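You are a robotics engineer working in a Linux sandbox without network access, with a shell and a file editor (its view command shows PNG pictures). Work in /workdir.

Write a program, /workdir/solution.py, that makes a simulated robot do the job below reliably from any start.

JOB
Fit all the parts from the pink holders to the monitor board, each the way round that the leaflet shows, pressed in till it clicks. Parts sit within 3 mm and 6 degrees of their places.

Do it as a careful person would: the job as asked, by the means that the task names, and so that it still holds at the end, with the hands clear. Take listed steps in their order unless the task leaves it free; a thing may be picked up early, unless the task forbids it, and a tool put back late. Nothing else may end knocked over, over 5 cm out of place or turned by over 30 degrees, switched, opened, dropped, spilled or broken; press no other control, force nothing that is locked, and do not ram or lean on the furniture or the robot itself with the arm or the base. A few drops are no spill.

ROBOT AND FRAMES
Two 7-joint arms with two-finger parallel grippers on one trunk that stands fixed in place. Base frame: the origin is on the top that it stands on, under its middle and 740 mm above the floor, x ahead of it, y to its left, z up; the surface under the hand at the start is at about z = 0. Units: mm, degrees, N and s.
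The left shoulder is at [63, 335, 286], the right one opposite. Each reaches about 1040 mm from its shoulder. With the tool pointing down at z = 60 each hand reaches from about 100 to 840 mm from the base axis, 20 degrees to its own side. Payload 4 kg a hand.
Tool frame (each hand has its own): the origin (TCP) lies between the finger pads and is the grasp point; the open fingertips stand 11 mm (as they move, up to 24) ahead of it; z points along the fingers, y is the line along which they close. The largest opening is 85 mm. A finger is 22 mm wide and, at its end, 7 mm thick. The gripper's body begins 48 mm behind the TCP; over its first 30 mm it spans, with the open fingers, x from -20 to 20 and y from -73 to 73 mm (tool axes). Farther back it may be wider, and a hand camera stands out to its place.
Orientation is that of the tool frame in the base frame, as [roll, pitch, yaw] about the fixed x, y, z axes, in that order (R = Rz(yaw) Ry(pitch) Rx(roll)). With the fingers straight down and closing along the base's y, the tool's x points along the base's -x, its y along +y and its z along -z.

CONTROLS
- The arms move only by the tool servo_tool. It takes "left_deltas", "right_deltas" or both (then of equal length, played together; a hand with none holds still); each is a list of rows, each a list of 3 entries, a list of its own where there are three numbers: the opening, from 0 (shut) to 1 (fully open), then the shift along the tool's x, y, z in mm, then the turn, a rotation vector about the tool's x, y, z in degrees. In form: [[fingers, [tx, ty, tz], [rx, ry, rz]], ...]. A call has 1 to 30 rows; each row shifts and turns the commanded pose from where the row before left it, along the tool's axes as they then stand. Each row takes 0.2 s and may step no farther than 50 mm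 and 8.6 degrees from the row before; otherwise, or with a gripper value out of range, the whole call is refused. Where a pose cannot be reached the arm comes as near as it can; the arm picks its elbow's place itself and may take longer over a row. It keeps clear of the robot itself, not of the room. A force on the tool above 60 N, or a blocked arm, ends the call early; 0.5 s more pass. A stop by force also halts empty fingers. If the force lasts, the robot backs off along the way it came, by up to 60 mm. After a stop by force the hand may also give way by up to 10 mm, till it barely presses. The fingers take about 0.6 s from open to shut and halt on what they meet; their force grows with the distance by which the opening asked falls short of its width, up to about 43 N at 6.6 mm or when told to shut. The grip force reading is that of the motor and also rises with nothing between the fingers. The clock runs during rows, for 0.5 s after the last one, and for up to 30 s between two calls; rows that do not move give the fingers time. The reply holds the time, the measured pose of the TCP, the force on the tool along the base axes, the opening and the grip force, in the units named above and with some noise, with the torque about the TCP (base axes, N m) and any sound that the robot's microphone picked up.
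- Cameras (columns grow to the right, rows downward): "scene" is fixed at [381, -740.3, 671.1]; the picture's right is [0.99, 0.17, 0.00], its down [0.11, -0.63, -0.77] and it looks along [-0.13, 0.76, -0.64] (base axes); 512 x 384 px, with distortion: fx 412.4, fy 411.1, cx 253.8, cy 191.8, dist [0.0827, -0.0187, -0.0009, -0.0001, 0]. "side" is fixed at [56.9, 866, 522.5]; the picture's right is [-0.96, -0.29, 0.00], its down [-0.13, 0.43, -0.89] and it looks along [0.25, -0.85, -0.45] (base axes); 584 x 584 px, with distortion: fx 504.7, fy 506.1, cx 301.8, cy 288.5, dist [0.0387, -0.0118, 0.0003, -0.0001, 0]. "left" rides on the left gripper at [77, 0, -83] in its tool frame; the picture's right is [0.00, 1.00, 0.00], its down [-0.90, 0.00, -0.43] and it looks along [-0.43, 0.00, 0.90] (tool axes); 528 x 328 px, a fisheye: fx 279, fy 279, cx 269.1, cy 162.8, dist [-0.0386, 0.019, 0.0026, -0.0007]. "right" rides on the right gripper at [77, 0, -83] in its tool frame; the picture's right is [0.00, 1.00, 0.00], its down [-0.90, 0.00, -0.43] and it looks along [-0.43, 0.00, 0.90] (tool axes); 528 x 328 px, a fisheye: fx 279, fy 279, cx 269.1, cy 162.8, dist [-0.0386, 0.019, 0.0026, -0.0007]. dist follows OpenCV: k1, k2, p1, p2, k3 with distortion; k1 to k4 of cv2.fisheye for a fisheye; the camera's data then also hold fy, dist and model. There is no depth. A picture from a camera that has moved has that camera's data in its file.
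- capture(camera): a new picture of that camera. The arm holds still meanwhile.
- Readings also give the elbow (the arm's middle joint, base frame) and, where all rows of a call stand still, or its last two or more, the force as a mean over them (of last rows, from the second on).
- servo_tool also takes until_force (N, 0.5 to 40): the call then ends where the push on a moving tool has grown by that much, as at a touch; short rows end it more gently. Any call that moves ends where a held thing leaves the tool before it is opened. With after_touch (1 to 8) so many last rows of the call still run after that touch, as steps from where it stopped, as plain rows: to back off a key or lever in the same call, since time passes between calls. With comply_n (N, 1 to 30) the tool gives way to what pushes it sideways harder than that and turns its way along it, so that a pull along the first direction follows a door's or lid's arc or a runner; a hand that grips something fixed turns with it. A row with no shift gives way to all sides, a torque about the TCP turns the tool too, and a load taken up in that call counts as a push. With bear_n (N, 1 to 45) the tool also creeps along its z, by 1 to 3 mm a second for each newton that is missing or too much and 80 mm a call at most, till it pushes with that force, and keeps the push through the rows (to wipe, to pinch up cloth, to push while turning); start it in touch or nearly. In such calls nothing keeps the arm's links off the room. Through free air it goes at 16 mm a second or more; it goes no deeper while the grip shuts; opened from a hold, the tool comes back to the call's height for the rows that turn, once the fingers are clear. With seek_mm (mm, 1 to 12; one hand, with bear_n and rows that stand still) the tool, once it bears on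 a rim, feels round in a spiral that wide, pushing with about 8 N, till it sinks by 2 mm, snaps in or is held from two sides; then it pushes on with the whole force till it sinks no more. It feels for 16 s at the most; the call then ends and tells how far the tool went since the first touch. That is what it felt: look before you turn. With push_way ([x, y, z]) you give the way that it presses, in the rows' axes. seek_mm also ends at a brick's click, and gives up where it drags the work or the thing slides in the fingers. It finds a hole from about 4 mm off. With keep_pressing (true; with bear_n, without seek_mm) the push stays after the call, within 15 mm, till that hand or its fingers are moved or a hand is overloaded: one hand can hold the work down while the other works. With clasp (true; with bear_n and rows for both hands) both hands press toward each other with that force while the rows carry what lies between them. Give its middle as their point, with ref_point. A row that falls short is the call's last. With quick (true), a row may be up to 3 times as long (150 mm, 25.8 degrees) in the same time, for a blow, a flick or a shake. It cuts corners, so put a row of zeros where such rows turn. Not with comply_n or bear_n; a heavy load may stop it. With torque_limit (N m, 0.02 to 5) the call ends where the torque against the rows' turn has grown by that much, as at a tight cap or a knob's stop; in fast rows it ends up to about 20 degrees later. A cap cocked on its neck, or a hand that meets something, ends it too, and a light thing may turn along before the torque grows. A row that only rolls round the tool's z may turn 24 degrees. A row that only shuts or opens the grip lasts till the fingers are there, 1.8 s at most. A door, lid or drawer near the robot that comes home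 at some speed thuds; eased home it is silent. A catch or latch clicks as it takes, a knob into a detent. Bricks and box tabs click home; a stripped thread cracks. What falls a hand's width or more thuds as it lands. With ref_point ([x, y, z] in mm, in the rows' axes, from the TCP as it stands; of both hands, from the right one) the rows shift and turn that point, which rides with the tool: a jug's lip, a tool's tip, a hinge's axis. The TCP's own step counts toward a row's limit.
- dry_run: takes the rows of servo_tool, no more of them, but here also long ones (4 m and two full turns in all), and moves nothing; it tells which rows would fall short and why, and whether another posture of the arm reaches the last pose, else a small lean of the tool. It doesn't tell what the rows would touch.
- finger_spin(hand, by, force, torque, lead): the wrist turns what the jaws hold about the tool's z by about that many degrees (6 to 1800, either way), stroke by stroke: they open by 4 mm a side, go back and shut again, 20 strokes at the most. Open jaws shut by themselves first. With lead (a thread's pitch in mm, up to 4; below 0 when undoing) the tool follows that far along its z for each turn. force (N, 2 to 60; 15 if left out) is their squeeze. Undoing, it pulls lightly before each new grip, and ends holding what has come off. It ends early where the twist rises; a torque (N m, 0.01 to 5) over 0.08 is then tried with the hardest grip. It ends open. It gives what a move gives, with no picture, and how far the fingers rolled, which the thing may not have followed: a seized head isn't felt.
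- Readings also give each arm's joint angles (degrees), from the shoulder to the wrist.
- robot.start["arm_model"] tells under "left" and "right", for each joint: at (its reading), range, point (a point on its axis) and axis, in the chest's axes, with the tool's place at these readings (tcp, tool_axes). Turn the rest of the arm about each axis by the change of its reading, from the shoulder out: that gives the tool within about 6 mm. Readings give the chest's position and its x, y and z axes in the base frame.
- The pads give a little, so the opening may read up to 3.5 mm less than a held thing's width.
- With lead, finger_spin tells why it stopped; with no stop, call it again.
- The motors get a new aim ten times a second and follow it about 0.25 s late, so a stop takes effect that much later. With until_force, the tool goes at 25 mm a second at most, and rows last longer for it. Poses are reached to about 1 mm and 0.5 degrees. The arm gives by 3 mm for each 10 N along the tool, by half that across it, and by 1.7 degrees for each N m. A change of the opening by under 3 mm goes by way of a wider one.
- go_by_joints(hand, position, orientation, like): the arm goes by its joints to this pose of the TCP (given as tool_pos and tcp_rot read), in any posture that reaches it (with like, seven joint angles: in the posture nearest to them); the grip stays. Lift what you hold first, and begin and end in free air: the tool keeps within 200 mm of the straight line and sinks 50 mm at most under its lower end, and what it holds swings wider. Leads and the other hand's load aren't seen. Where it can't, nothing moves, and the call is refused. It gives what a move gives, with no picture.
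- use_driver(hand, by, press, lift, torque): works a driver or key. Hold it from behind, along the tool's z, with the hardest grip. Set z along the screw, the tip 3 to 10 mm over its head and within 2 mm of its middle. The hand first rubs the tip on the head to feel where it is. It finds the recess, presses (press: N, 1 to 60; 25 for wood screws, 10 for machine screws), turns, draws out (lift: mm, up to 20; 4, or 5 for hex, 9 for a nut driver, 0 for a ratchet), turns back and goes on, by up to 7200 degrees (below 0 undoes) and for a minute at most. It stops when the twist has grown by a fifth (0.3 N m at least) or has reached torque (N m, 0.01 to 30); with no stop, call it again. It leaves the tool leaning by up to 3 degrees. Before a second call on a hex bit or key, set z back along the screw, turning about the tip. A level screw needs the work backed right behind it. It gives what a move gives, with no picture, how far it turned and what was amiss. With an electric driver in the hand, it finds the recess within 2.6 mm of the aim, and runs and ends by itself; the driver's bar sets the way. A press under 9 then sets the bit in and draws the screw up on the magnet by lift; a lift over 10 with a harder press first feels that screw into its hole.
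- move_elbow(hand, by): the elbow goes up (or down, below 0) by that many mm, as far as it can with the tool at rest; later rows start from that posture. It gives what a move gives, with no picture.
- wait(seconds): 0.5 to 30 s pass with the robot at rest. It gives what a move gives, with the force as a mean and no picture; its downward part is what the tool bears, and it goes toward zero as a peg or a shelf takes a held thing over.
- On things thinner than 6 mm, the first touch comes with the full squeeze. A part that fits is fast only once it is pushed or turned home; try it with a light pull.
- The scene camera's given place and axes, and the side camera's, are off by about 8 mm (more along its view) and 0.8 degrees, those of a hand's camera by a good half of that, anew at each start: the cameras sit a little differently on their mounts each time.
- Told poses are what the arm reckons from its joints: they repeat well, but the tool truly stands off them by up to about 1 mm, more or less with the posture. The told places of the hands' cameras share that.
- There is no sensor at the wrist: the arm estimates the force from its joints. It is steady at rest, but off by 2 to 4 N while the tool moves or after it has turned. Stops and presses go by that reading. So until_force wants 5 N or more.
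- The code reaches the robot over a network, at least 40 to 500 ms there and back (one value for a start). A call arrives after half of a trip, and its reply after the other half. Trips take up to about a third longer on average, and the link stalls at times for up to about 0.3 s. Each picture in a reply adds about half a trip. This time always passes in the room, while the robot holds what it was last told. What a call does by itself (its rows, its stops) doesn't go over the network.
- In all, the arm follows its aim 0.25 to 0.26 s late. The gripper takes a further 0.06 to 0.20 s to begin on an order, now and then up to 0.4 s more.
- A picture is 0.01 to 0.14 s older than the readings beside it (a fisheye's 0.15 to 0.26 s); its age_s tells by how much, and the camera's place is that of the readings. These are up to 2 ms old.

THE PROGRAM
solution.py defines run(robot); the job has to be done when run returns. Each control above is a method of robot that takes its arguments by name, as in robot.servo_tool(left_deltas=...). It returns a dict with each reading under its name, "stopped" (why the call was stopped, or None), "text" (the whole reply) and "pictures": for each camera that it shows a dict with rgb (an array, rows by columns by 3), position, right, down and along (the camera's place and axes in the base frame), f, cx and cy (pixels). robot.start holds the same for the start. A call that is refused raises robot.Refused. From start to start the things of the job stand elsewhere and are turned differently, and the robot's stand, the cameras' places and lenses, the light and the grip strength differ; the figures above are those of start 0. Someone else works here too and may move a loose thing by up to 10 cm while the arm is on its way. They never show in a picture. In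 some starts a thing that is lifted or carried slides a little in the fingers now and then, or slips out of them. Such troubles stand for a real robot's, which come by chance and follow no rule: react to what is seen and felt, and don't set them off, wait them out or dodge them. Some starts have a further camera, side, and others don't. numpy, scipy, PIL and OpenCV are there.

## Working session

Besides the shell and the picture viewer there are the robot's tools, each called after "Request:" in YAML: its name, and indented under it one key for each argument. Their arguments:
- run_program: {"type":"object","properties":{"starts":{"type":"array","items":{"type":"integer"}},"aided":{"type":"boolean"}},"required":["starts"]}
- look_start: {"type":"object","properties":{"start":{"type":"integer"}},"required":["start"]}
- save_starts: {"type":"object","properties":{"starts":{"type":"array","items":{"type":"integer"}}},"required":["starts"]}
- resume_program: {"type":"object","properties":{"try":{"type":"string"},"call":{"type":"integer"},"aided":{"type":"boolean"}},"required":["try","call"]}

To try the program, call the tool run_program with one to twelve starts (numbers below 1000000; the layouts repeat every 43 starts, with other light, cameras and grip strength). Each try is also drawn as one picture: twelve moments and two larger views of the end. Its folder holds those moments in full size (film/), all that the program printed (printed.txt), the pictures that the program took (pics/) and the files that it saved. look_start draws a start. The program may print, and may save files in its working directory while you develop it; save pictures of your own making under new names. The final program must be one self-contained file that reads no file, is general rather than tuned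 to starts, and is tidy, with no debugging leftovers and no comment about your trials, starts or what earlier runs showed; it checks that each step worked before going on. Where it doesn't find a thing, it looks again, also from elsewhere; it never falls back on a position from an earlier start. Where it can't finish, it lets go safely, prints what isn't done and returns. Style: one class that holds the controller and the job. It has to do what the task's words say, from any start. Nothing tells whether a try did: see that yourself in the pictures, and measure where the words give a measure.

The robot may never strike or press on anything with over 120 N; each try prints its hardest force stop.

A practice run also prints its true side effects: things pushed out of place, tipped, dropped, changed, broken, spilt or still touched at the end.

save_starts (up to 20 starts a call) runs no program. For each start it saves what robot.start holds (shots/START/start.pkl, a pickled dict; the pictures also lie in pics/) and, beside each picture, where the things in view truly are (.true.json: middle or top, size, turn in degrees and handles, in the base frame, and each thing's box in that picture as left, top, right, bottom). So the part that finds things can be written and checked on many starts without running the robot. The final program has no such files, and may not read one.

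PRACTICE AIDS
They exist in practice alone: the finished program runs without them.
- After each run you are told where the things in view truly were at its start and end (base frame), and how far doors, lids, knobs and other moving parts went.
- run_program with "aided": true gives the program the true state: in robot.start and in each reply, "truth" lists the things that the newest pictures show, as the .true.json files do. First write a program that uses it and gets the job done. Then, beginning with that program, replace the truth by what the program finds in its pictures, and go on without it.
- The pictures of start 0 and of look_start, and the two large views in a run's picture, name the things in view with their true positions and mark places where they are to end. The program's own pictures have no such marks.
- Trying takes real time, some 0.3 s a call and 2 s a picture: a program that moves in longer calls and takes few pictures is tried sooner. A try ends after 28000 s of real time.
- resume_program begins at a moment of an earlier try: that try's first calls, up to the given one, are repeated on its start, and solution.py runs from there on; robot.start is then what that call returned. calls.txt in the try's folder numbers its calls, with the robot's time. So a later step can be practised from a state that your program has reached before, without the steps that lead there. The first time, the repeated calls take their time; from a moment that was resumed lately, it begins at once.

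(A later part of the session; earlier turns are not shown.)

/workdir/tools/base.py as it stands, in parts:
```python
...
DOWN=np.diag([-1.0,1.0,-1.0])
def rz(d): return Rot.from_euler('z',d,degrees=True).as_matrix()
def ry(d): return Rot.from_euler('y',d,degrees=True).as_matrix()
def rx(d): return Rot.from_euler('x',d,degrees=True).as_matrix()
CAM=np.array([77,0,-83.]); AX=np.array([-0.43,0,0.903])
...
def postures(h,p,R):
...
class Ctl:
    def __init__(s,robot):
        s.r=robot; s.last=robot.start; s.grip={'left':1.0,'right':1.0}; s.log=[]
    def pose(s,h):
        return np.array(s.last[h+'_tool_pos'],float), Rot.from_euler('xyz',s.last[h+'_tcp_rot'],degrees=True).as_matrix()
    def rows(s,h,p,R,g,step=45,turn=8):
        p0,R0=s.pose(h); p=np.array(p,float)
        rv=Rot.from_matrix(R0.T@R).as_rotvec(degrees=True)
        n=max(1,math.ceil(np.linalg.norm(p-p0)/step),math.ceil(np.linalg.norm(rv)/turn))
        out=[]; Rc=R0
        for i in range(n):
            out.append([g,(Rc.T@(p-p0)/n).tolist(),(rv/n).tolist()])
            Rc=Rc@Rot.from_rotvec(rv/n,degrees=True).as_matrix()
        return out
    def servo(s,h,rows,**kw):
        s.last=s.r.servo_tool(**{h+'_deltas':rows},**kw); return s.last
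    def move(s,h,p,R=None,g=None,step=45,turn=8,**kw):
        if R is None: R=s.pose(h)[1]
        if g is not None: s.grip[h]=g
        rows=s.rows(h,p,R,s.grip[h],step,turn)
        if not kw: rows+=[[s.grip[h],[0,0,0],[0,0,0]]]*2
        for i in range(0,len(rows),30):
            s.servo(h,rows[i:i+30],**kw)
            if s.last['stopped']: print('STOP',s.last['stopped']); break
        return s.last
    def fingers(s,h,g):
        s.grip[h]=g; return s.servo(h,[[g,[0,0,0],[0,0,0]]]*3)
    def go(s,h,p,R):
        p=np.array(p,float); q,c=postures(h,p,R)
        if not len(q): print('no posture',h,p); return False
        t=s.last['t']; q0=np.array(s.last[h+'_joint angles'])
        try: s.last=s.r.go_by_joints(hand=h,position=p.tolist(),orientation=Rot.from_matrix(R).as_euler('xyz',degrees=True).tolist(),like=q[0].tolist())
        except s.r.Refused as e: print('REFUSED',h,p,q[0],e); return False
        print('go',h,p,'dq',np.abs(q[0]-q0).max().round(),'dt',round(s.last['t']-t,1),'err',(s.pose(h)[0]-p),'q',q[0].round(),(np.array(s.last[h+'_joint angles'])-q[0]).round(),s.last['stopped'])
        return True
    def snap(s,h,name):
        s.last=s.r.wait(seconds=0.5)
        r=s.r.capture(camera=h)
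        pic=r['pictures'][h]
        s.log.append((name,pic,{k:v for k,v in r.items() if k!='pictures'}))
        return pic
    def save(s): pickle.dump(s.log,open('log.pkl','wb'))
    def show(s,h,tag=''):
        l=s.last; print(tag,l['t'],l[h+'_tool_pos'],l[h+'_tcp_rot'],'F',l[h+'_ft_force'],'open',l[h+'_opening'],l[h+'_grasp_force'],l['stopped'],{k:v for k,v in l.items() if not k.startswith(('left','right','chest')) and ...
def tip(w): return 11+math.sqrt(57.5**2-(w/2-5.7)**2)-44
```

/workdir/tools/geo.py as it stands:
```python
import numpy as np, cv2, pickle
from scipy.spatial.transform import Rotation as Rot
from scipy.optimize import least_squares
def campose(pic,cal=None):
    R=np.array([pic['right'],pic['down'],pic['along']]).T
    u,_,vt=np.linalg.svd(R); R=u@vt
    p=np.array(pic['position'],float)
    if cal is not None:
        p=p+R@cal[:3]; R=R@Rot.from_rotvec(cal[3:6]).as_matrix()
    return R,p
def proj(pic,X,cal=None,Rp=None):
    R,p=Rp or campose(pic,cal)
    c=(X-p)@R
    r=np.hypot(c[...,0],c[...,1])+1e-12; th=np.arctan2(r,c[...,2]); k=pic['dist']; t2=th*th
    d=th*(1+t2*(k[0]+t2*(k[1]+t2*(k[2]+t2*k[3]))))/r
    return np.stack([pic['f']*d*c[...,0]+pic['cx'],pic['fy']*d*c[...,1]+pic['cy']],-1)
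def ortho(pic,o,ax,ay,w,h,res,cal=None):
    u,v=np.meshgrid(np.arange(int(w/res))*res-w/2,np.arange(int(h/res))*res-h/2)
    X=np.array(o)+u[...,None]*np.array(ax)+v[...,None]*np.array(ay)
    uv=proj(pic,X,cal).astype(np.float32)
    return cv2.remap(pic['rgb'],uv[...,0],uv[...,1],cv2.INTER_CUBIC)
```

Request:
run_program:
  starts: [11,30]
  aided: true

```text
start 11: the program ran to its end; ended at 490 s after 165 calls; force stops 0; side effects: none; picture: runs/008_start11/film.png
truly, at the start (base frame, mm): cell sensing card middle [275.0, 277.0, 26.0], turned -90.0 degrees; cell sensing card middle [395.0, -267.0, 26.0], turned 90.0 degrees; cell sensing card middle [333.0, -267.0, 26.0], turned -90.0 degrees; purple controller module middle [18.0, 173.0, 9.0], turned 20.0 degrees; display module middle [332.0, 367.0, 10.0], turned -156.0 degrees; red clock module middle [525.0, -315.0, 8.0], turned 151.0 degrees; round black buzzer middle [377.0, 305.0, 16.0], turned 145.0 degrees; silver knob middle [159.0, 116.0, 9.0], turned 37.0 degrees; blue relay middle [481.0, 310.0, 17.0], turned 58.0 degrees; blue relay middle [333.0, -135.0, 10.0], turned -159.0 degrees; red blade fuse middle [189.0, 336.0, 2.0], turned -22.0 degrees; yellow blade fuse middle [121.0, -223.0, 2.0], turned 170.0 degrees; green terminal plug middle [149.0, -4.0, 12.0], turned -98.0 degrees; orange terminal plug middle [186.0, 31.0, 12.0], turned -60.0 degrees; monitor board leaflet middle [565.0, 24.0, 133.0], turned -90.0 degrees; monitor main board middle [305.0, 5.0, 19.0], turned -90.0 degrees
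truly, at the end (base frame, mm): cell sensing card middle [275.0, 277.0, 26.0], turned -90.0 degrees; cell sensing card middle [395.0, -267.0, 26.0], turned 90.0 degrees; cell sensing card middle [333.0, -267.0, 26.0], turned -90.0 degrees; purple controller module middle [18.0, 173.0, 9.0], turned 20.0 degrees; display module middle [331.0, 368.0, 10.0], turned -156.0 degrees; red clock module middle [525.0, -315.0, 8.0], turned 151.0 degrees; round black buzzer middle [378.0, 351.0, 11.0], turned -137.0 degrees; silver knob middle [159.0, 116.0, 9.0], turned 36.0 degrees; blue relay middle [481.0, 311.0, 17.0], turned 58.0 degrees; blue relay middle [333.0, -135.0, 10.0], turned -159.0 degrees; red blade fuse middle [189.0, 336.0, 2.0], turned -22.0 degrees; yellow blade fuse middle [121.0, -223.0, 2.0], turned 170.0 degrees; green terminal plug middle [149.0, -5.0, 12.0], turned -98.0 degrees; orange terminal plug middle [198.0, 8.0, 7.0], turned -63.0 degrees; monitor main board middle [305.0, 5.0, 19.0], turned -90.0 degrees; pink parts holder middle [305.0, -227.0, 8.0], turned -90.0 degrees
dq 95.0 dt 5.6 err [ 0.1 -0.5  0.1] q [ 65.  21. -13. 120.   7.  40.  15.] [ 0.  0.  0. -0.  0.  0.  0.] None
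gripped 367.4 [148.5, -3.4, 40.9] [-180.0, -0.3, -98.3] F [-1.1, 1.9, 1.2] open 12.4 26.9 None {}
lift 369.4 [149.2, -4.2, 54.9] [180.0, -0.3, -97.9] F [0.3, 3.4, 1.7] open 12.4 27.0 None {}
go left [300.  180.  247.5] dq 139.0 dt 7.9 err [-0.1  0.1  0.2] q [  32.    1.   -0.  117.    0.   62. -122.] [ 8. -0.  8.  0.  0.  0.  1.] None
REFUSED right [300.    82.48 167.01] [  14.53   80.33  -12.15  128.7    77.52 -100.76   31.54] it found no way there; nothing moved
go right [ 330. -300.  220.] dq 8.0 dt 1.2 err [ 0.  -0.1 -0.4] q [  7.   2.  -0. 123.   0.  56. -97.] [ 7. -0.  8.  0. -0. -0.  1.] None
go left [149.   -4.  130.5] dq 137.0 dt 7.7 err [0.  0.4 0.4] q [ 65.  21. -13. 120.   7.  40.  15.] [ 0. -0.  1.  0. -0. -0.  1.] None
orange terminal plug {'name': 'orange terminal plug', 'centre': [186.0, 31.0, 12.0], 'size': [13.0, 12.0, 23.0], 'yaw': -60.0, 'tilt': 0, 'foot_top_z': [0.0, 23.0]}
go left [330. 380. 250.] dq 95.0 dt 5.6 err [-0.2  0.3 -0.4] q [-10.  -1.  -0. 118.   0.  62. -80.] [11. -0. 12.  0.  0. -0.  1.] None
go right [202.07  58.84  40.97] dq 248.0 dt 13.2 err [ 0.03  0.06 -0.47] q [ 50.  53. -32.  88.  21.  67. 153.] [-1.  2. -3. -0.  2.  0. -2.] None
go right [166.71  42.13  49.11] dq 275.0 dt 14.6 err [-0.01 -0.03 -0.01] q [  72.   35.   -9.  115.   18.   33. -124.] [ 1.  0.  2. -0. -2. -0.  2.] None
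go right [ 330. -300.  220.] dq 66.0 dt 3.9 err [-0.2 -0.1 -0.1] q [  7.   2.  -0. 123.   0.  56. -97.] [ 3. -0.  4.  0.  0. -0.  1.] None
go left [186.   31.  130.5] dq 230.0 dt 12.2 err [ 0.6  0.  -0.3] q [ 37.  22. -39. 123.  21.  41. 150.] [-2.  2. -2. -1.  3.  0. -2.] None
gripped 450.5 [185.2, 31.3, 41.0] [-180.0, 0.0, 119.7] F [0.6, -0.5, -0.9] open 0.0 21.7 None {}
lift 452.5 [186.2, 30.9, 55.7] [179.9, 0.0, 120.2] F [-0.6, -1.9, -0.8] open 0.0 21.9 None {}
go left [300.  180.  247.5] dq 275.0 dt 14.7 err [0.  0.  0.2] q [  32.    1.   -0.  117.    0.   62. -122.] [-2. -0. -1. -0.  0.  0.  1.] None
REFUSED right [300.    82.48 167.01] [  14.53   80.33  -12.15  128.7    77.52 -100.76   31.54] it found no way there; nothing moved
go right [ 330. -300.  220.] dq 4.0 dt 0.8 err [-0.2  0.2 -0.2] q [  7.   2.  -0. 123.   0.  56. -97.] [ 3. -0.  4.  0.  0. -0.  1.] None
go left [186.   31.  130.5] dq 272.0 dt 14.4 err [-0.2  0.   0. ] q [ 37.  22. -39. 123.  21.  41. 150.] [-2.  2. -2. -1.  3.  0. -2.] None
skip red clock module

start 30: the program ran to its end; ended at 479 s after 188 calls; force stops 0; side effects: none; picture: runs/008_start30/film.png
truly, at the start (base frame, mm): cell sensing card middle [332.0, 314.0, 26.0], turned -88.0 degrees; cell sensing card middle [433.0, -218.0, 26.0], turned 86.0 degrees; cell sensing card middle [371.0, -214.0, 26.0], turned -94.0 degrees; purple controller module middle [465.0, 409.0, 9.0], turned -102.0 degrees; display module middle [286.0, 397.0, 10.0], turned -179.0 degrees; red clock module middle [269.0, -327.0, 8.0], turned 170.0 degrees; round black buzzer middle [181.0, 138.0, 11.0], turned -76.0 degrees; silver knob middle [172.0, -40.0, 9.0], turned -91.0 degrees; blue relay middle [470.0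, 36.0, 17.0], turned 131.0 degrees; blue relay middle [196.0, 90.0, 17.0], turned 139.0 degrees; red blade fuse middle [174.0, 323.0, 2.0], turned 99.0 degrees; yellow blade fuse middle [291.0, -236.0, 7.0], turned 101.0 degrees; green terminal plug middle [177.0, 8.0, 12.0], turned -110.0 degrees; orange terminal plug middle [468.0, 145.0, 12.0], turned -3.0 degrees; monitor main board middle [355.0, 55.0, 19.0], turned -90.0 degrees; door lever middle [772.0, 712.0, 281.0], turned to -0.0 degrees (shut 0.0, open 40.0)
truly, at the end (base frame, mm): cell sensing card middle [332.0, 314.0, 26.0], turned -88.0 degrees; cell sensing card middle [433.0, -218.0, 26.0], turned 86.0 degrees; cell sensing card middle [371.0, -214.0, 26.0], turned -94.0 degrees; purple controller module middle [380.0, 422.0, 8.0], turned -92.0 degrees; display module middle [285.0, 390.0, 9.0], turned -179.0 degrees; red clock module middle [269.0, -327.0, 8.0], turned 170.0 degrees; round black buzzer middle [181.0, 138.0, 11.0], turned -76.0 degrees; silver knob middle [172.0, -39.0, 9.0], turned -92.0 degrees; blue relay middle [470.0, 36.0, 17.0], turned 131.0 degrees; blue relay middle [209.0, 108.0, 8.0], turned 162.0 degrees; red blade fuse middle [174.0, 323.0, 2.0], turned 99.0 degrees; yellow blade fuse middle [291.0, -236.0, 7.0], turned 101.0 degrees; green terminal plug middle [178.0, 6.0, 12.0], turned -110.0 degrees; orange terminal plug middle [468.0, 145.0, 12.0], turned -3.0 degrees; monitor board leaflet middle [613.0, 57.0, 133.0], turned -89.0 degrees; monitor main board middle [355.0, 55.0, 19.0], turned -90.0 degrees
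truly, parts that move: door lever turns from 0 (shut) to 40 (open) degrees: -0 at the start, -0 to -0 on the way, -0 at the end
.6 -0.1] q [  7.   2.  -0. 123.   0.  56. -97.] [ 8. -0.  9.  0. -0. -0.  1.] None
go left [177.    8.  130.5] dq 69.0 dt 4.1 err [-0.2  0.   0.3] q [  60.   20.  -13.  120.    7.   40. -148.] [ 2.  0.  2.  0. -1. -0.  1.] None
gripped 421.2 [176.7, 8.4, 40.5] [179.9, -0.1, 69.9] F [-3.7, -0.6, -1.1] open 12.5 23.7 None {}
lift 423.4 [177.2, 7.8, 55.1] [-179.7, 0.2, 69.9] F [-2.9, -0.1, -1.6] open 12.5 23.8 None {}
go left [300.  180.  247.5] dq 27.0 dt 2.1 err [0.1 0.2 0.4] q [  32.    1.   -0.  117.    0.   62. -122.] [ 2. -0.  2.  0.  0.  0.  1.] None
REFUSED right [300.    82.48 167.01] [  14.53   80.33  -12.15  128.7    77.52 -100.76   31.54] it found no way there; nothing moved
go right [ 330. -300.  220.] dq 9.0 dt 1.2 err [ 0.  -0.5 -0.2] q [  7.   2.  -0. 123.   0.  56. -97.] [ 8. -0.  9.  0. -0. -0.  1.] None
go left [177.    8.  130.5] dq 26.0 dt 2.0 err [-0.3 -0.1 -0.3] q [  60.   20.  -13.  120.    7.   40. -148.] [ 1.  0.  1. -0. -1.  0.  1.] None
orange terminal plug {'name': 'orange terminal plug', 'centre': [468.0, 145.0, 12.0], 'size': [13.0, 12.0, 23.0], 'yaw': -3.0, 'tilt': 0, 'foot_top_z': [0.0, 23.0]}
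go left [330. 380. 250.] dq 71.0 dt 4.2 err [0.  0.  0.1] q [-10.  -1.  -0. 118.   0.  62. -80.] [10. -0. 11.  0. -0. -0.  1.] None
no posture right [484.07 172.84  40.97]
go right [448.71 156.13  49.11] dq 59.0 dt 3.3 err [-0.71  0.27 -0.81] q [ 54.  56.   0.  64.   6.  59. -87.] [-0. -0.  0.  1. -0. -0.  0.] None
go right [ 330. -300.  220.] dq 57.0 dt 3.4 err [-0.1  0.1  0.2] q [  7.   2.  -0. 123.   0.  56. -97.] [ 1. -0.  2.  0. -0. -0.  1.] None
go left [468.  145.  130.5] dq 57.0 dt 3.6 err [ 0.3 -0.2 -0.2] q [ 25.  30.   0. 101.   0.  48. -22.] [-1.  0. -1.  0.  0. -0. -0.] None
gripped 456.4 [467.9, 145.0, 40.4] [179.9, 0.1, -2.9] F [-3.5, -1.3, -0.5] open 12.5 24.1 None {}
lift 458.5 [468.0, 145.4, 55.9] [-179.6, 0.0, -3.4] F [-4.0, -0.9, -1.3] open 12.5 23.8 None {}
go left [300.  180.  247.5] dq 101.0 dt 5.9 err [ 0.3  0.1 -0.1] q [  32.    1.   -0.  117.    0.   62. -122.] [ 2. -0.  2.  0.  0.  0.  1.] None
REFUSED right [300.    82.48 167.01] [  14.53   80.33  -12.15  128.7    77.52 -100.76   31.54] it found no way there; nothing moved
go right [ 330. -300.  220.] dq 2.0 dt 0.8 err [0.1 0.3 0. ] q [  7.   2.  -0. 123.   0.  56. -97.] [ 1. -0.  2.  0. -0. -0.  1.] None
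go left [468.  145.  130.5] dq 100.0 dt 5.8 err [0.4 0.  0. ] q [ 25.  30.   0. 101.   0.  48. -22.] [-1.  0. -0. -0.  0.  0. -0.] None
skip red clock module
```

```bash
cd /workdir; head -12 runs/008_start11/printed.txt | cut -c1-70; grep -hE "^(gripped|lift|STOP|[a-z ]+\{)" runs/008_start11/printed.txt runs/008_start30/printed.txt | cut -c1-200 | sed -e "s/{'name.*//" | grep -v gripped
cat > tools/crops.py <<'E'
import sys; sys.path.insert(0,'/workdir/tools')
from geo import *
def crop(p,X,half,cal=None,size=380):
    # virtual pinhole view centred on X, half = mm
    R,c=campose(p,cal); z=(X-c); z=z/np.linalg.norm(z); x=-R[:,0]; x=x-z*(x@z); x/=np.linalg.norm(x); y=np.cross(z,x)
    return ortho(p,X,x,y,2*half,2*half,2*half/size*0.99999,cal)[:size,:size]
def sheet(ims,cols,f='/workdir/view/m.png',gain=1.0):
    ims=list(ims)
    while len(ims)%cols: ims.append(ims[0]*0)
    m=np.vstack([np.hstack(ims[i:i+cols]) for i in range(0,len(ims),cols)])
    cv2.imwrite(f,np.clip(m[:,:,::-1]*gain,0,255).astype(np.uint8))
E
python3 - <<'E'
import sys; sys.path.insert(0,'/workdir/tools')
from crops import *
ims=[]
for run in ('008_start11','008_start30'):
  L=pickle.load(open(f'runs/{run}/log.pkl','rb'))
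  for n,p,r in L:
    if n=='board' or (run=='008_start30' and 'purple' not in n): continue
    R,c=campose(p)
    if 'top' in n: X=c+R[:,2]*135
    else: X=np.array(r['left_tool_pos'])+[0,0,-28]
    ims.append(crop(p,X,48 if 'display' in n else 32,size=320))
sheet(ims,6,gain=1.3)
E
```

```text
go left [330. 380. 250.] dq 60.0 dt 3.8 err [-0.3 -0.2  0. ] q [-10.  
.3 4.6 [329.8, 379.9, 249.9] [179.9, 0.0, 90.2] F [0.1, 3.1, 1.4] open
.3 5.4 [329.8, 379.9, 249.9] [179.9, 0.0, 90.2] F [0.6, 3.2, 1.4] open
.3 6.2 [329.9, 381.5, 249.5] [179.8, 0.1, 90.2] F [0.9, 2.8, 1.3] open
.3 7.0 [329.9, 381.4, 249.4] [179.9, 0.0, 90.2] F [1.0, 3.0, 1.1] open
.3 7.8 [329.9, 381.4, 249.5] [179.9, 0.0, 90.2] F [0.5, 3.0, 1.4] open
.3 8.6 [329.9, 381.4, 249.5] [179.9, 0.0, 90.2] F [0.7, 3.1, 1.3] open
.3 9.3 [329.9, 381.4, 249.5] [179.9, 0.0, 90.2] F [0.9, 3.0, 1.0] open
.3 10.1 [329.9, 382.8, 249.7] [179.8, 0.1, 90.2] F [0.5, 2.6, 1.0] ope
.3 10.9 [329.9, 382.7, 249.6] [179.9, 0.0, 90.2] F [0.4, 2.6, 1.1] ope
.3 11.7 [329.9, 382.7, 249.7] [179.9, 0.0, 90.2] F [0.5, 2.3, 1.1] ope
go right [329.92   5.   113.79] dq 23.0 dt 1.9 err [-0.42 -0.3  -0.59]
cell sensing card 
lift 65.8 [275.0, 276.2, 74.8] [-179.7, -0.2, 89.8] F [-1.4, 1.9, 1.0] open 8.1 26.6 None {}
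display module 
lift 99.0 [331.9, 366.4, 46.0] [179.7, -0.3, 24.0] F [-0.4, 2.5, 1.4] open 36.0 26.4 None {}
round black buzzer 
lift 138.9 [377.6, 304.6, 58.3] [-179.8, -0.2, -34.9] F [0.3, 4.6, -0.3] open 0.0 21.7 None {}
silver knob 
lift 220.3 [159.2, 116.3, 48.5] [-179.9, 0.2, -142.8] F [0.6, 1.9, -1.0] open 20.1 26.7 None {}
blue relay 
lift 277.2 [480.8, 310.0, 60.8] [179.9, -0.1, -122.2] F [-0.2, 3.2, 0.8] open 15.5 27.0 None {}
green terminal plug 
lift 369.4 [149.2, -4.2, 54.9] [180.0, -0.3, -97.9] F [0.3, 3.4, 1.7] open 12.4 27.0 None {}
orange terminal plug 
lift 452.5 [186.2, 30.9, 55.7] [179.9, 0.0, 120.2] F [-0.6, -1.9, -0.8] open 0.0 21.9 None {}
cell sensing card 
lift 61.3 [332.3, 313.7, 74.1] [180.0, -0.4, -88.4] F [-4.1, -0.1, -1.3] open 8.0 23.2 None {}
display module 
lift 115.8 [285.9, 396.6, 45.0] [179.7, 0.2, 1.0] F [-3.1, -0.7, -1.3] open 30.4 23.1 None {}
purple controller module 
STOP stopped in row 3 (left hand): the held thing left the tool; the commanded pose is now the measured one
lift 154.7 [464.1, 409.1, 36.9] [180.0, -0.1, 78.1] F [-2.1, 0.6, 0.3] open 0.0 19.5 stopped in row 3 (left hand): the held thing left the tool; the commanded pose is now the measured one {'stopped in
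round black buzzer 
lift 217.5 [181.8, 137.2, 53.2] [-180.0, -0.1, 103.9] F [-1.3, 0.3, -0.7] open 0.0 20.4 None {}
silver knob 
lift 282.4 [172.3, -39.7, 48.0] [-180.0, -0.1, -90.9] F [-3.6, -0.5, -1.7] open 19.8 23.9 None {}
blue relay 
lift 355.1 [196.0, 90.0, 60.1] [-179.9, 0.1, -40.8] F [-3.8, 0.2, -1.8] open 15.7 23.8 None {}
green terminal plug 
lift 423.4 [177.2, 7.8, 55.1] [-179.7, 0.2, 69.9] F [-2.9, -0.1, -1.6] open 12.5 23.8 None {}
orange terminal plug 
lift 458.5 [468.0, 145.4, 55.9] [-179.6, 0.0, -3.4] F [-4.0, -0.9, -1.3] open 12.5 23.8 None {}Traceback (most recent call last):
  File "<stdin>", line 10, in <module>
KeyError: 'left_tool_pos'
```

View /workdir/view/m.png

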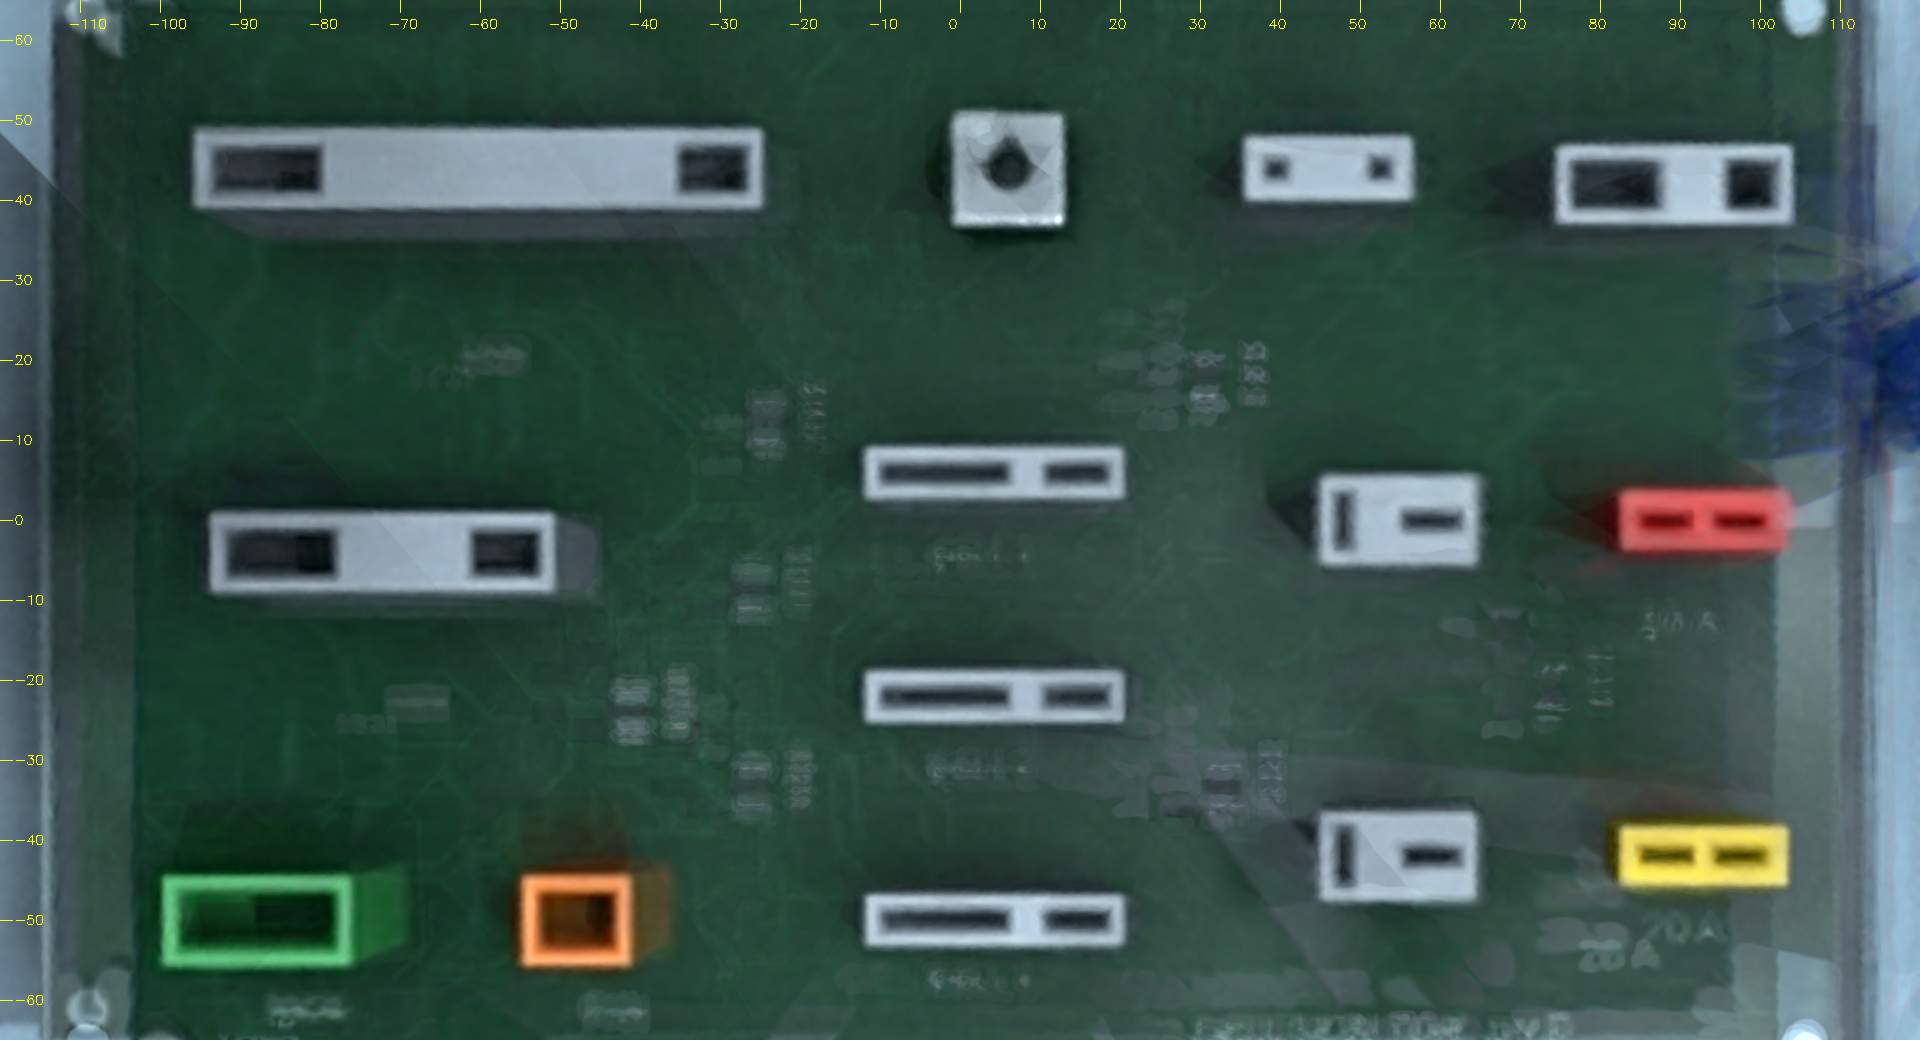

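```bash
cd /workdir; grep -A9 "^round" runs/008_start30/printed.txt | cut -c1-150; python3 - <<'E'
import sys; sys.path.insert(0,'/workdir/tools')
from crops import *
ims=[]
for run in ('008_start11','008_start30'):
  L=pickle.load(open(f'runs/{run}/log.pkl','rb'))
  for n,p,r in L:
    if n=='board' or (run=='008_start30' and 'purple' not in n and 'buzz' not in n): continue
    R,c=campose(p)
    if 'top' in n: X=c+R[:,2]*135
    else: X=c+R[:,2]*132+R[:,1]*22
    ims.append(crop(p,X,48 if 'display' in n else 32,size=300))
sheet(ims,6,gain=1.3)
E
```

```text
round black buzzer {'name': 'round black buzzer', 'centre': [181.0, 138.0, 11.0], 'size': [23.0, 23.0, 21.0], 'yaw': -76.0, 'tilt': 0, 'foot_top_z': [
go left [330. 380. 250.] dq 28.0 dt 2.0 err [-0.8 -0.8  0. ] q [-10.  -1.  -0. 118.   0.  62. -80.] [ 0.  0.  1.  0.  0. -0.  1.] None
go right [197.07 165.84  39.97] dq 248.0 dt 13.2 err [-0.47 -0.34 -0.07] q [ 58.  64. -34.  63.  23.  82. 152.] [-0.  1. -1. -1.  1.  0. -1.] None
go right [161.71 149.13  48.11] dq 273.0 dt 14.5 err [ 0.19 -0.33 -0.11] q [  77.   44.   -7.   94.   14.   45. -122.] [ 1. -0.  2.  1. -1. -1.  1.] N
go right [ 330. -300.  220.] dq 71.0 dt 3.9 err [0.5 0.3 0.3] q [  7.   2.  -0. 123.   0.  56. -97.] [ 2. -0.  3.  0. -0. -0.  1.] None
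go left [181.   138.   127.21] dq 83.0 dt 4.9 err [-0.1  -0.5  -0.31] q [  58.    8.   -0.  139.    0.   32. -162.] [-1. -0. -1.  0.  0. -0.  0.] None
gripped 216.0 [181.3, 137.3, 55.9] [-180.0, -0.1, 103.9] F [-2.0, 0.6, -2.4] open 0.0 19.1 None {}
lift 217.5 [181.8, 137.2, 53.2] [-180.0, -0.1, 103.9] F [-1.3, 0.3, -0.7] open 0.0 20.4 None {}
go left [300.   180.   247.21] dq 41.0 dt 2.9 err [ 0.8   0.3  -0.21] q [  32.    1.    0.  117.    0.   62. -122.] [ 2. -0.  3.  0. -0. -0.  1.] None
REFUSED right [300.    82.48 167.01] [  14.53   80.33  -12.15  128.7    77.52 -100.76   31.54] it found no way there; nothing moved
```

View /workdir/view/m.png

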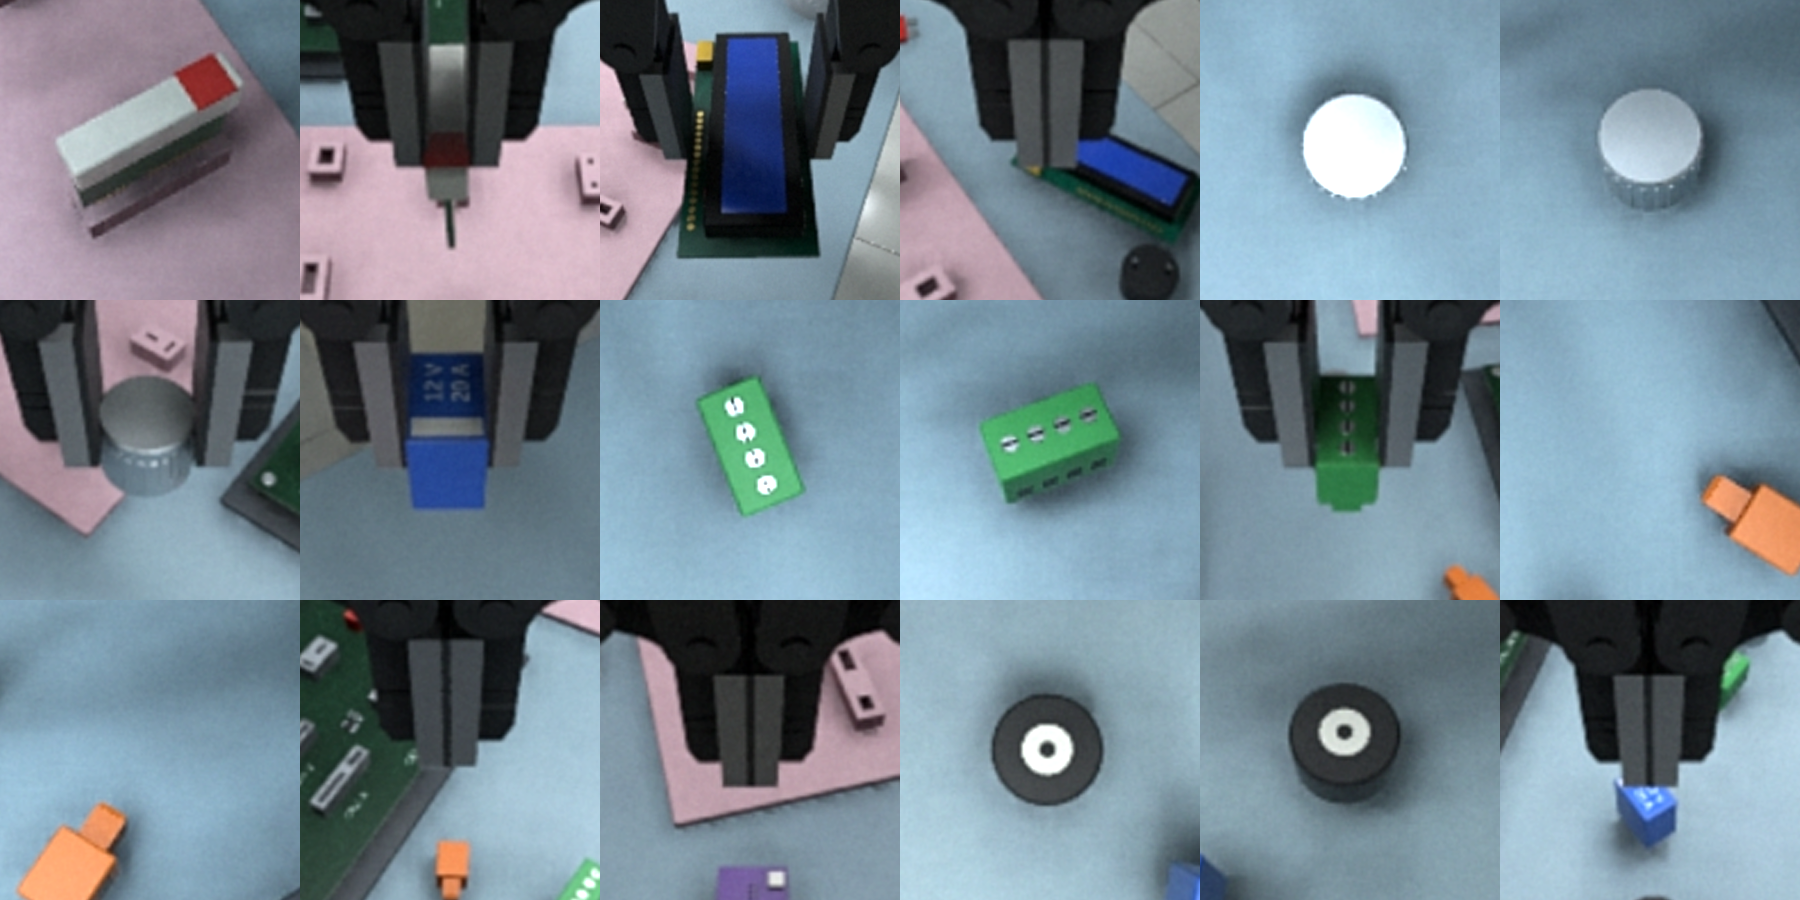

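```bash
cd /workdir; python3 - <<'E'
s=open('tools/base.py').read()
s=s.replace("s.log=[]\n","s.log=[]; s.cmd={h:s.pose(h) for h in s.grip}\n")
s=s.replace("p0,R0=s.pose(h); p=","p0,R0=s.cmd[h]; p=")
s=s.replace("        s.last=s.r.servo_tool(**{h+'_deltas':rows},**kw); return s.last","""        s.last=s.r.servo_tool(**{h+'_deltas':rows},**kw)
        p,R=s.cmd[h]
        for g,t,r in rows: p=p+R@t; R=R@Rot.from_rotvec(r,degrees=True).as_matrix()
        s.cmd[h]=(p,R)
        if s.last['stopped'] or kw or np.linalg.norm(p-s.pose(h)[0])>4: s.cmd[h]=s.pose(h)
        return s.last""")
s=s.replace("if R is None: R=s.pose(h)[1]","if R is None: R=s.cmd[h][1]")
s=s.replace("        return True\n","        s.cmd[h]=(p,R); return True\n")
s=s.replace("{k:v for k,v in r.items() if k!='pictures'}","{k:v for k,v in s.last.items() if k!='pictures'}|{'truth':r.get('truth')}")
s=s.replace("def tip(w)","""_out=open('out.txt','w')
_print=print
def print(*a): _print(*a,file=_out,flush=True)
def tip(w)""")
open('tools/base.py','w').write(s)
E
cat tools/base.py > solution.py; cat >> solution.py <<'E'
def lookat(c,h,target,dist,yaw,pitch):
    R=rz(yaw)@ry(-pitch)@DOWN
    return c.go(h,np.array(target)-R@(CAM+AX*dist),R)
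def run(robot):
    c=Ctl(robot)
    T={}
    for t in robot.start['truth']: T.setdefault(t['name'],[]).append(t)
    B=np.array(T['monitor main board'][0]['centre'])
    c.go('left',[330,380,250],rz(-90)@DOWN)
    for yaw,pitch,d,off in ((0,-20,200,0),(90,10,170,-40),(180,-10,170,40),(120,-30,200,0)):
        lookat(c,'right',B+[0,off,0],d,yaw,pitch); c.snap('right','board')
    for name in ('red clock module','yellow blade fuse'):
      for yaw,pitch in ((60,-15),(150,5),(240,5),(330,5)):
        P=np.array(T[name][0]['centre'])
        if lookat(c,'right',P,150,yaw,pitch): c.snap('right',name+' top')
        c.move('right',c.cmd['right'][0]+[0,0,80])
    c.go('right',[330,-300,220],rz(180)@DOWN); c.fingers('right',0)
    spot=np.array([400,0,260.])
    for name,depth,w in (('round black buzzer',8,23),('orange terminal plug',7,12),('cell sensing card',7,8),('display module',12,36),('purple controller module',12,28),('silver knob',8,20),('blue relay',12,16),('green terminal plug',7,12)):
        ts=[t for t in T[name] if t['tilt']<3 and t['centre'][1]>-230 and t['centre'][0]>130 and math.hypot(t['centre'][0]-60,t['centre'][1]-330)>240]
        if name=='cell sensing card': ts=[t for t in T[name] if t['centre'][1]>0]
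        if not ts: print('skip',name); continue
        t=max(ts,key=lambda t:t['centre'][1]); P=np.array(t['centre']); top=t['foot_top_z'][1]
        print(name,t)
        best=min((t['yaw'],t['yaw']+180),key=lambda y:min(list(postures('left',P+[0,0,20],rz(y)@DOWN)[1])+[99]))
        R=rz(best)@DOWN; g=np.array([P[0],P[1],top-depth+tip(w)])
        c.fingers('left',(w+12)/85)
        if not c.go('left',g+[0,0,90],R): continue
        c.move('left',g,R,step=20); c.fingers('left',(w-3)/85); c.fingers('left',0); c.show('left','gripped')
        c.move('left',g+[0,0,15],R,step=3); c.show('left','lift')
        c.move('left',g+[0,0,120],R); c.snap('left',name+' own')
        c.go('left',spot+[0,100,0],rz(-90)@DOWN)
        c.move('left',spot+[0,60,0],rx(-90)@rz(-90)@DOWN); c.show('left','level'); print(c.last['left_joint angles'])
        c.go('right',spot+[-70,0,60],rz(180)@DOWN)
        c.move('right',spot+[-62,0,-8]); c.show('right','cam')
        for yaw in (-90,-135,-180,-225,-270):
            Rl=rx(-90)@rz(yaw)@DOWN
            p=spot-Rl@np.array([0,0,tip(w)+2])
            c.move('left',p,Rl)
            print(np.array(c.last['left_tool_pos'])-p,c.last['left_joint angles'])
            c.snap('right',name+' held %d'%(best-t['yaw']))
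            c.log[-1][2]['grasp']=(t,g,R)
        c.move('left',spot+[0,100,0],rx(-90)@rz(-180)@DOWN)
        c.move('right',spot+[-70,-100,0]); c.go('right',[330,-300,220],rz(180)@DOWN)
        c.move('left',spot+[0,100,0],rz(-90)@DOWN)
        c.go('left',g+[0,0,90],R); c.move('left',g+[0,0,.5],R,step=15); c.fingers('left',(w+16)/85); c.move('left',g+[0,0,90],R)
        c.save()
E
```

```text
(no output)
```

Request:
run_program:
  starts: [11,13]
  aided: true

```text
start 11: the program ran to its end; ended at 559 s after 251 calls; force stops 1, the hardest at 77 N; side effects: none; picture: runs/009_start11/film.png
truly, at the start (base frame, mm): cell sensing card middle [275.0, 277.0, 26.0], turned -90.0 degrees; cell sensing card middle [395.0, -267.0, 26.0], turned 90.0 degrees; cell sensing card middle [333.0, -267.0, 26.0], turned -90.0 degrees; purple controller module middle [18.0, 173.0, 9.0], turned 20.0 degrees; display module middle [332.0, 367.0, 10.0], turned -156.0 degrees; red clock module middle [525.0, -315.0, 8.0], turned 151.0 degrees; round black buzzer middle [377.0, 305.0, 16.0], turned 145.0 degrees; silver knob middle [159.0, 116.0, 9.0], turned 37.0 degrees; blue relay middle [481.0, 310.0, 17.0], turned 58.0 degrees; blue relay middle [333.0, -135.0, 10.0], turned -159.0 degrees; red blade fuse middle [189.0, 336.0, 2.0], turned -22.0 degrees; yellow blade fuse middle [121.0, -223.0, 2.0], turned 170.0 degrees; green terminal plug middle [149.0, -4.0, 12.0], turned -98.0 degrees; orange terminal plug middle [186.0, 31.0, 12.0], turned -60.0 degrees; monitor board leaflet middle [565.0, 24.0, 133.0], turned -90.0 degrees; monitor main board middle [305.0, 5.0, 19.0], turned -90.0 degrees
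truly, at the end (base frame, mm): cell sensing card middle [275.0, 277.0, 26.0], turned -90.0 degrees; cell sensing card middle [395.0, -267.0, 26.0], turned 90.0 degrees; cell sensing card middle [333.0, -267.0, 26.0], turned -90.0 degrees; purple controller module middle [18.0, 173.0, 9.0], turned 20.0 degrees; display module middle [332.0, 367.0, 10.0], turned -156.0 degrees; red clock module middle [544.0, -384.0, 8.0], turned 135.0 degrees; round black buzzer middle [379.0, 304.0, 16.0], turned 158.0 degrees; silver knob middle [159.0, 116.0, 9.0], turned 37.0 degrees; blue relay middle [481.0, 310.0, 17.0], turned 58.0 degrees; blue relay middle [333.0, -135.0, 10.0], turned -159.0 degrees; red blade fuse middle [189.0, 336.0, 2.0], turned -22.0 degrees; yellow blade fuse middle [121.0, -223.0, 2.0], turned 170.0 degrees; green terminal plug middle [671.0, 164.0, 6.0], turned -173.0 degrees; orange terminal plug middle [131.0, 92.0, 12.0], turned -60.0 degrees; monitor main board middle [305.0, 5.0, 19.0], turned -90.0 degrees; pink parts holder middle [305.0, -227.0, 8.0], turned -90.0 degrees

start 13: the program crashed; ended at 0 s after 0 calls; force stops 0; side effects: none; picture: runs/009_start13/film.png
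truly, at the start (base frame, mm): cell sensing card middle [341.0, 361.0, 26.0], turned -88.0 degrees; cell sensing card middle [445.0, -217.0, 26.0], turned 90.0 degrees; cell sensing card middle [383.0, -217.0, 26.0], turned -90.0 degrees; purple controller module middle [471.0, 3.0, 9.0], turned -102.0 degrees; display module middle [150.0, 46.0, 10.0], turned 165.0 degrees; red clock module middle [151.0, -135.0, 8.0], turned 79.0 degrees; round black buzzer middle [253.0, 388.0, 16.0], turned 70.0 degrees; silver knob middle [425.0, -289.0, 9.0], turned -73.0 degrees; blue relay middle [168.0, 164.0, 17.0], turned -40.0 degrees; blue relay middle [479.0, -232.0, 22.0], turned -52.0 degrees; red blade fuse middle [401.0, 236.0, 5.0], turned 98.0 degrees; yellow blade fuse middle [208.0, 101.0, 2.0], turned 101.0 degrees; green terminal plug middle [208.0, -71.0, 12.0], turned -39.0 degrees; orange terminal plug middle [228.0, 202.0, 12.0], turned 43.0 degrees; monitor board leaflet middle [617.0, 55.0, 133.0], turned -90.0 degrees; pink parts holder middle [372.0, 322.0, 8.0], turned -88.0 degrees
truly, at the end (base frame, mm): cell sensing card middle [341.0, 361.0, 26.0], turned -88.0 degrees; cell sensing card middle [445.0, -217.0, 26.0], turned 90.0 degrees; cell sensing card middle [383.0, -217.0, 26.0], turned -90.0 degrees; purple controller module middle [471.0, 3.0, 9.0], turned -102.0 degrees; display module middle [150.0, 46.0, 10.0], turned 165.0 degrees; red clock module middle [151.0, -135.0, 8.0], turned 79.0 degrees; round black buzzer middle [253.0, 388.0, 16.0], turned 70.0 degrees; silver knob middle [425.0, -289.0, 9.0], turned -73.0 degrees; blue relay middle [168.0, 164.0, 17.0], turned -40.0 degrees; blue relay middle [479.0, -232.0,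 22.0], turned -52.0 degrees; red blade fuse middle [401.0, 236.0, 5.0], turned 98.0 degrees; yellow blade fuse middle [208.0, 101.0, 2.0], turned 101.0 degrees; green terminal plug middle [208.0, -71.0, 12.0], turned -39.0 degrees; orange terminal plug middle [228.0, 202.0, 12.0], turned 43.0 degrees; monitor board leaflet middle [617.0, 55.0, 133.0], turned -90.0 degrees; pink parts holder middle [372.0, 322.0, 8.0], turned -88.0 degrees
Traceback (most recent call last):
  File "solution.py", line 90, in run
    B=np.array(T['monitor main board'][0]['centre'])
               ~^^^^^^^^^^^^^^^^^^^^^^
KeyError: 'monitor main board'
```

```bash
cd /workdir; grep -nE "STOP|REFUSED|no post|^level|^cam|^lift" runs/009_start11/out.txt | cut -c1-170; python3 - <<'E'
import sys; sys.path.insert(0,'/workdir/tools')
from crops import *
cal=pickle.load(open('tools/cal11.pkl','rb'))[0]
ims=[]
L=pickle.load(open(f'runs/009_start11/log.pkl','rb'))
for n,p,r in L:
    if 'held' in n:
        X=np.array(r['left_tool_pos'])+[0,-27,0]
        ims.append(crop(p,X,45 if 'display' in n else 24,cal,size=280))
sheet(ims[:30],5,gain=1.3)
E
```

```text
10:no posture right [ 133.82 -200.79   49.43]
11:no posture right [ 114.17 -219.06   55.34]
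12:no posture right [ 117.06 -229.83   55.34]
13:no posture right [ 127.83 -226.94   55.34]
18:lift 93.1 [376.7, 305.4, 57.1] [-180.0, -0.1, -35.0] F [-0.9, 2.9, 3.7] open 22.9 24.9 None {'stops so far': '1, the hardest at 77 N'}
20:level 108.1 [400.5, 60.4, 260.1] [-122.1, 89.7, 148.3] F [-1.4, 6.3, 1.6] open 22.9 24.9 None {'stops so far': '1, the hardest at 77 N'}
23:cam 112.7 [337.5, -0.3, 252.2] [179.8, -0.1, -0.1] F [0.7, 2.5, -3.4] open 0.0 18.6 None {'stops so far': '1, the hardest at 77 N'}
34:lift 170.8 [186.0, 30.8, 55.4] [-179.9, 0.2, 120.1] F [-0.8, -0.7, -1.0] open 0.0 20.4 None {'stops so far': '1, the hardest at 77 N'}
36:level 191.9 [400.0, 60.1, 260.2] [-124.4, 90.0, 145.6] F [-0.6, 4.2, 0.8] open 0.0 21.2 None {'stops so far': '1, the hardest at 77 N'}
39:cam 196.5 [337.9, -0.1, 251.6] [179.9, 0.1, 0.0] F [2.1, 2.9, -3.4] open 0.0 19.2 None {'stops so far': '1, the hardest at 77 N'}
50:lift 269.7 [274.9, 277.0, 76.0] [179.9, 0.0, 89.8] F [-1.3, 2.5, 0.1] open 8.1 20.9 None {'stops so far': '1, the hardest at 77 N'}
52:level 281.2 [400.4, 60.2, 260.2] [-164.7, 90.0, 105.3] F [-0.6, 3.0, 0.3] open 8.1 21.0 None {'stops so far': '1, the hardest at 77 N'}
55:cam 285.8 [338.3, -0.7, 252.2] [-179.9, 0.1, 0.0] F [3.1, 4.2, -4.1] open 0.0 19.5 None {'stops so far': '1, the hardest at 77 N'}
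66:lift 339.2 [332.1, 366.6, 45.5] [179.9, 0.1, 24.1] F [-1.0, 4.2, 0.6] open 36.0 25.2 None {'stops so far': '1, the hardest at 77 N'}
68:level 351.9 [400.0, 60.3, 260.1] [161.5, 90.0, 71.5] F [0.5, 4.1, 0.7] open 36.0 25.4 None {'stops so far': '1, the hardest at 77 N'}
71:cam 356.5 [337.5, -0.5, 251.6] [-179.9, 0.0, -0.2] F [1.6, 3.8, -3.0] open 0.0 19.0 None {'stops so far': '1, the hardest at 77 N'}
84:lift 413.0 [480.7, 310.2, 60.5] [180.0, 0.3, -121.9] F [1.0, 1.2, 0.1] open 15.5 27.1 None {'stops so far': '1, the hardest at 77 N'}
86:level 432.4 [400.4, 60.3, 260.2] [-106.1, 90.0, 163.8] F [0.6, 4.6, 0.8] open 15.5 26.3 None {'stops so far': '1, the hardest at 77 N'}
89:cam 437.0 [337.7, -0.0, 252.0] [180.0, 0.0, -0.2] F [0.5, 4.4, -4.4] open 0.0 19.3 None {'stops so far': '1, the hardest at 77 N'}
100:lift 498.7 [148.7, -4.0, 55.3] [-179.9, 0.0, -98.1] F [-1.0, 2.3, 0.6] open 12.4 25.2 None {'stops so far': '1, the hardest at 77 N'}
102:level 511.9 [372.0, 44.9, 250.7] [-92.6, 90.0, 161.7] F [-0.4, 4.7, 1.6] open 0.0 21.5 None {'stops so far': '1, the hardest at 77 N'}
105:cam 516.5 [337.7, -0.1, 252.0] [179.9, 0.0, 0.0] F [0.9, 2.4, -3.7] open 0.0 19.0 None {'stops so far': '1, the hardest at 77 N'}
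```

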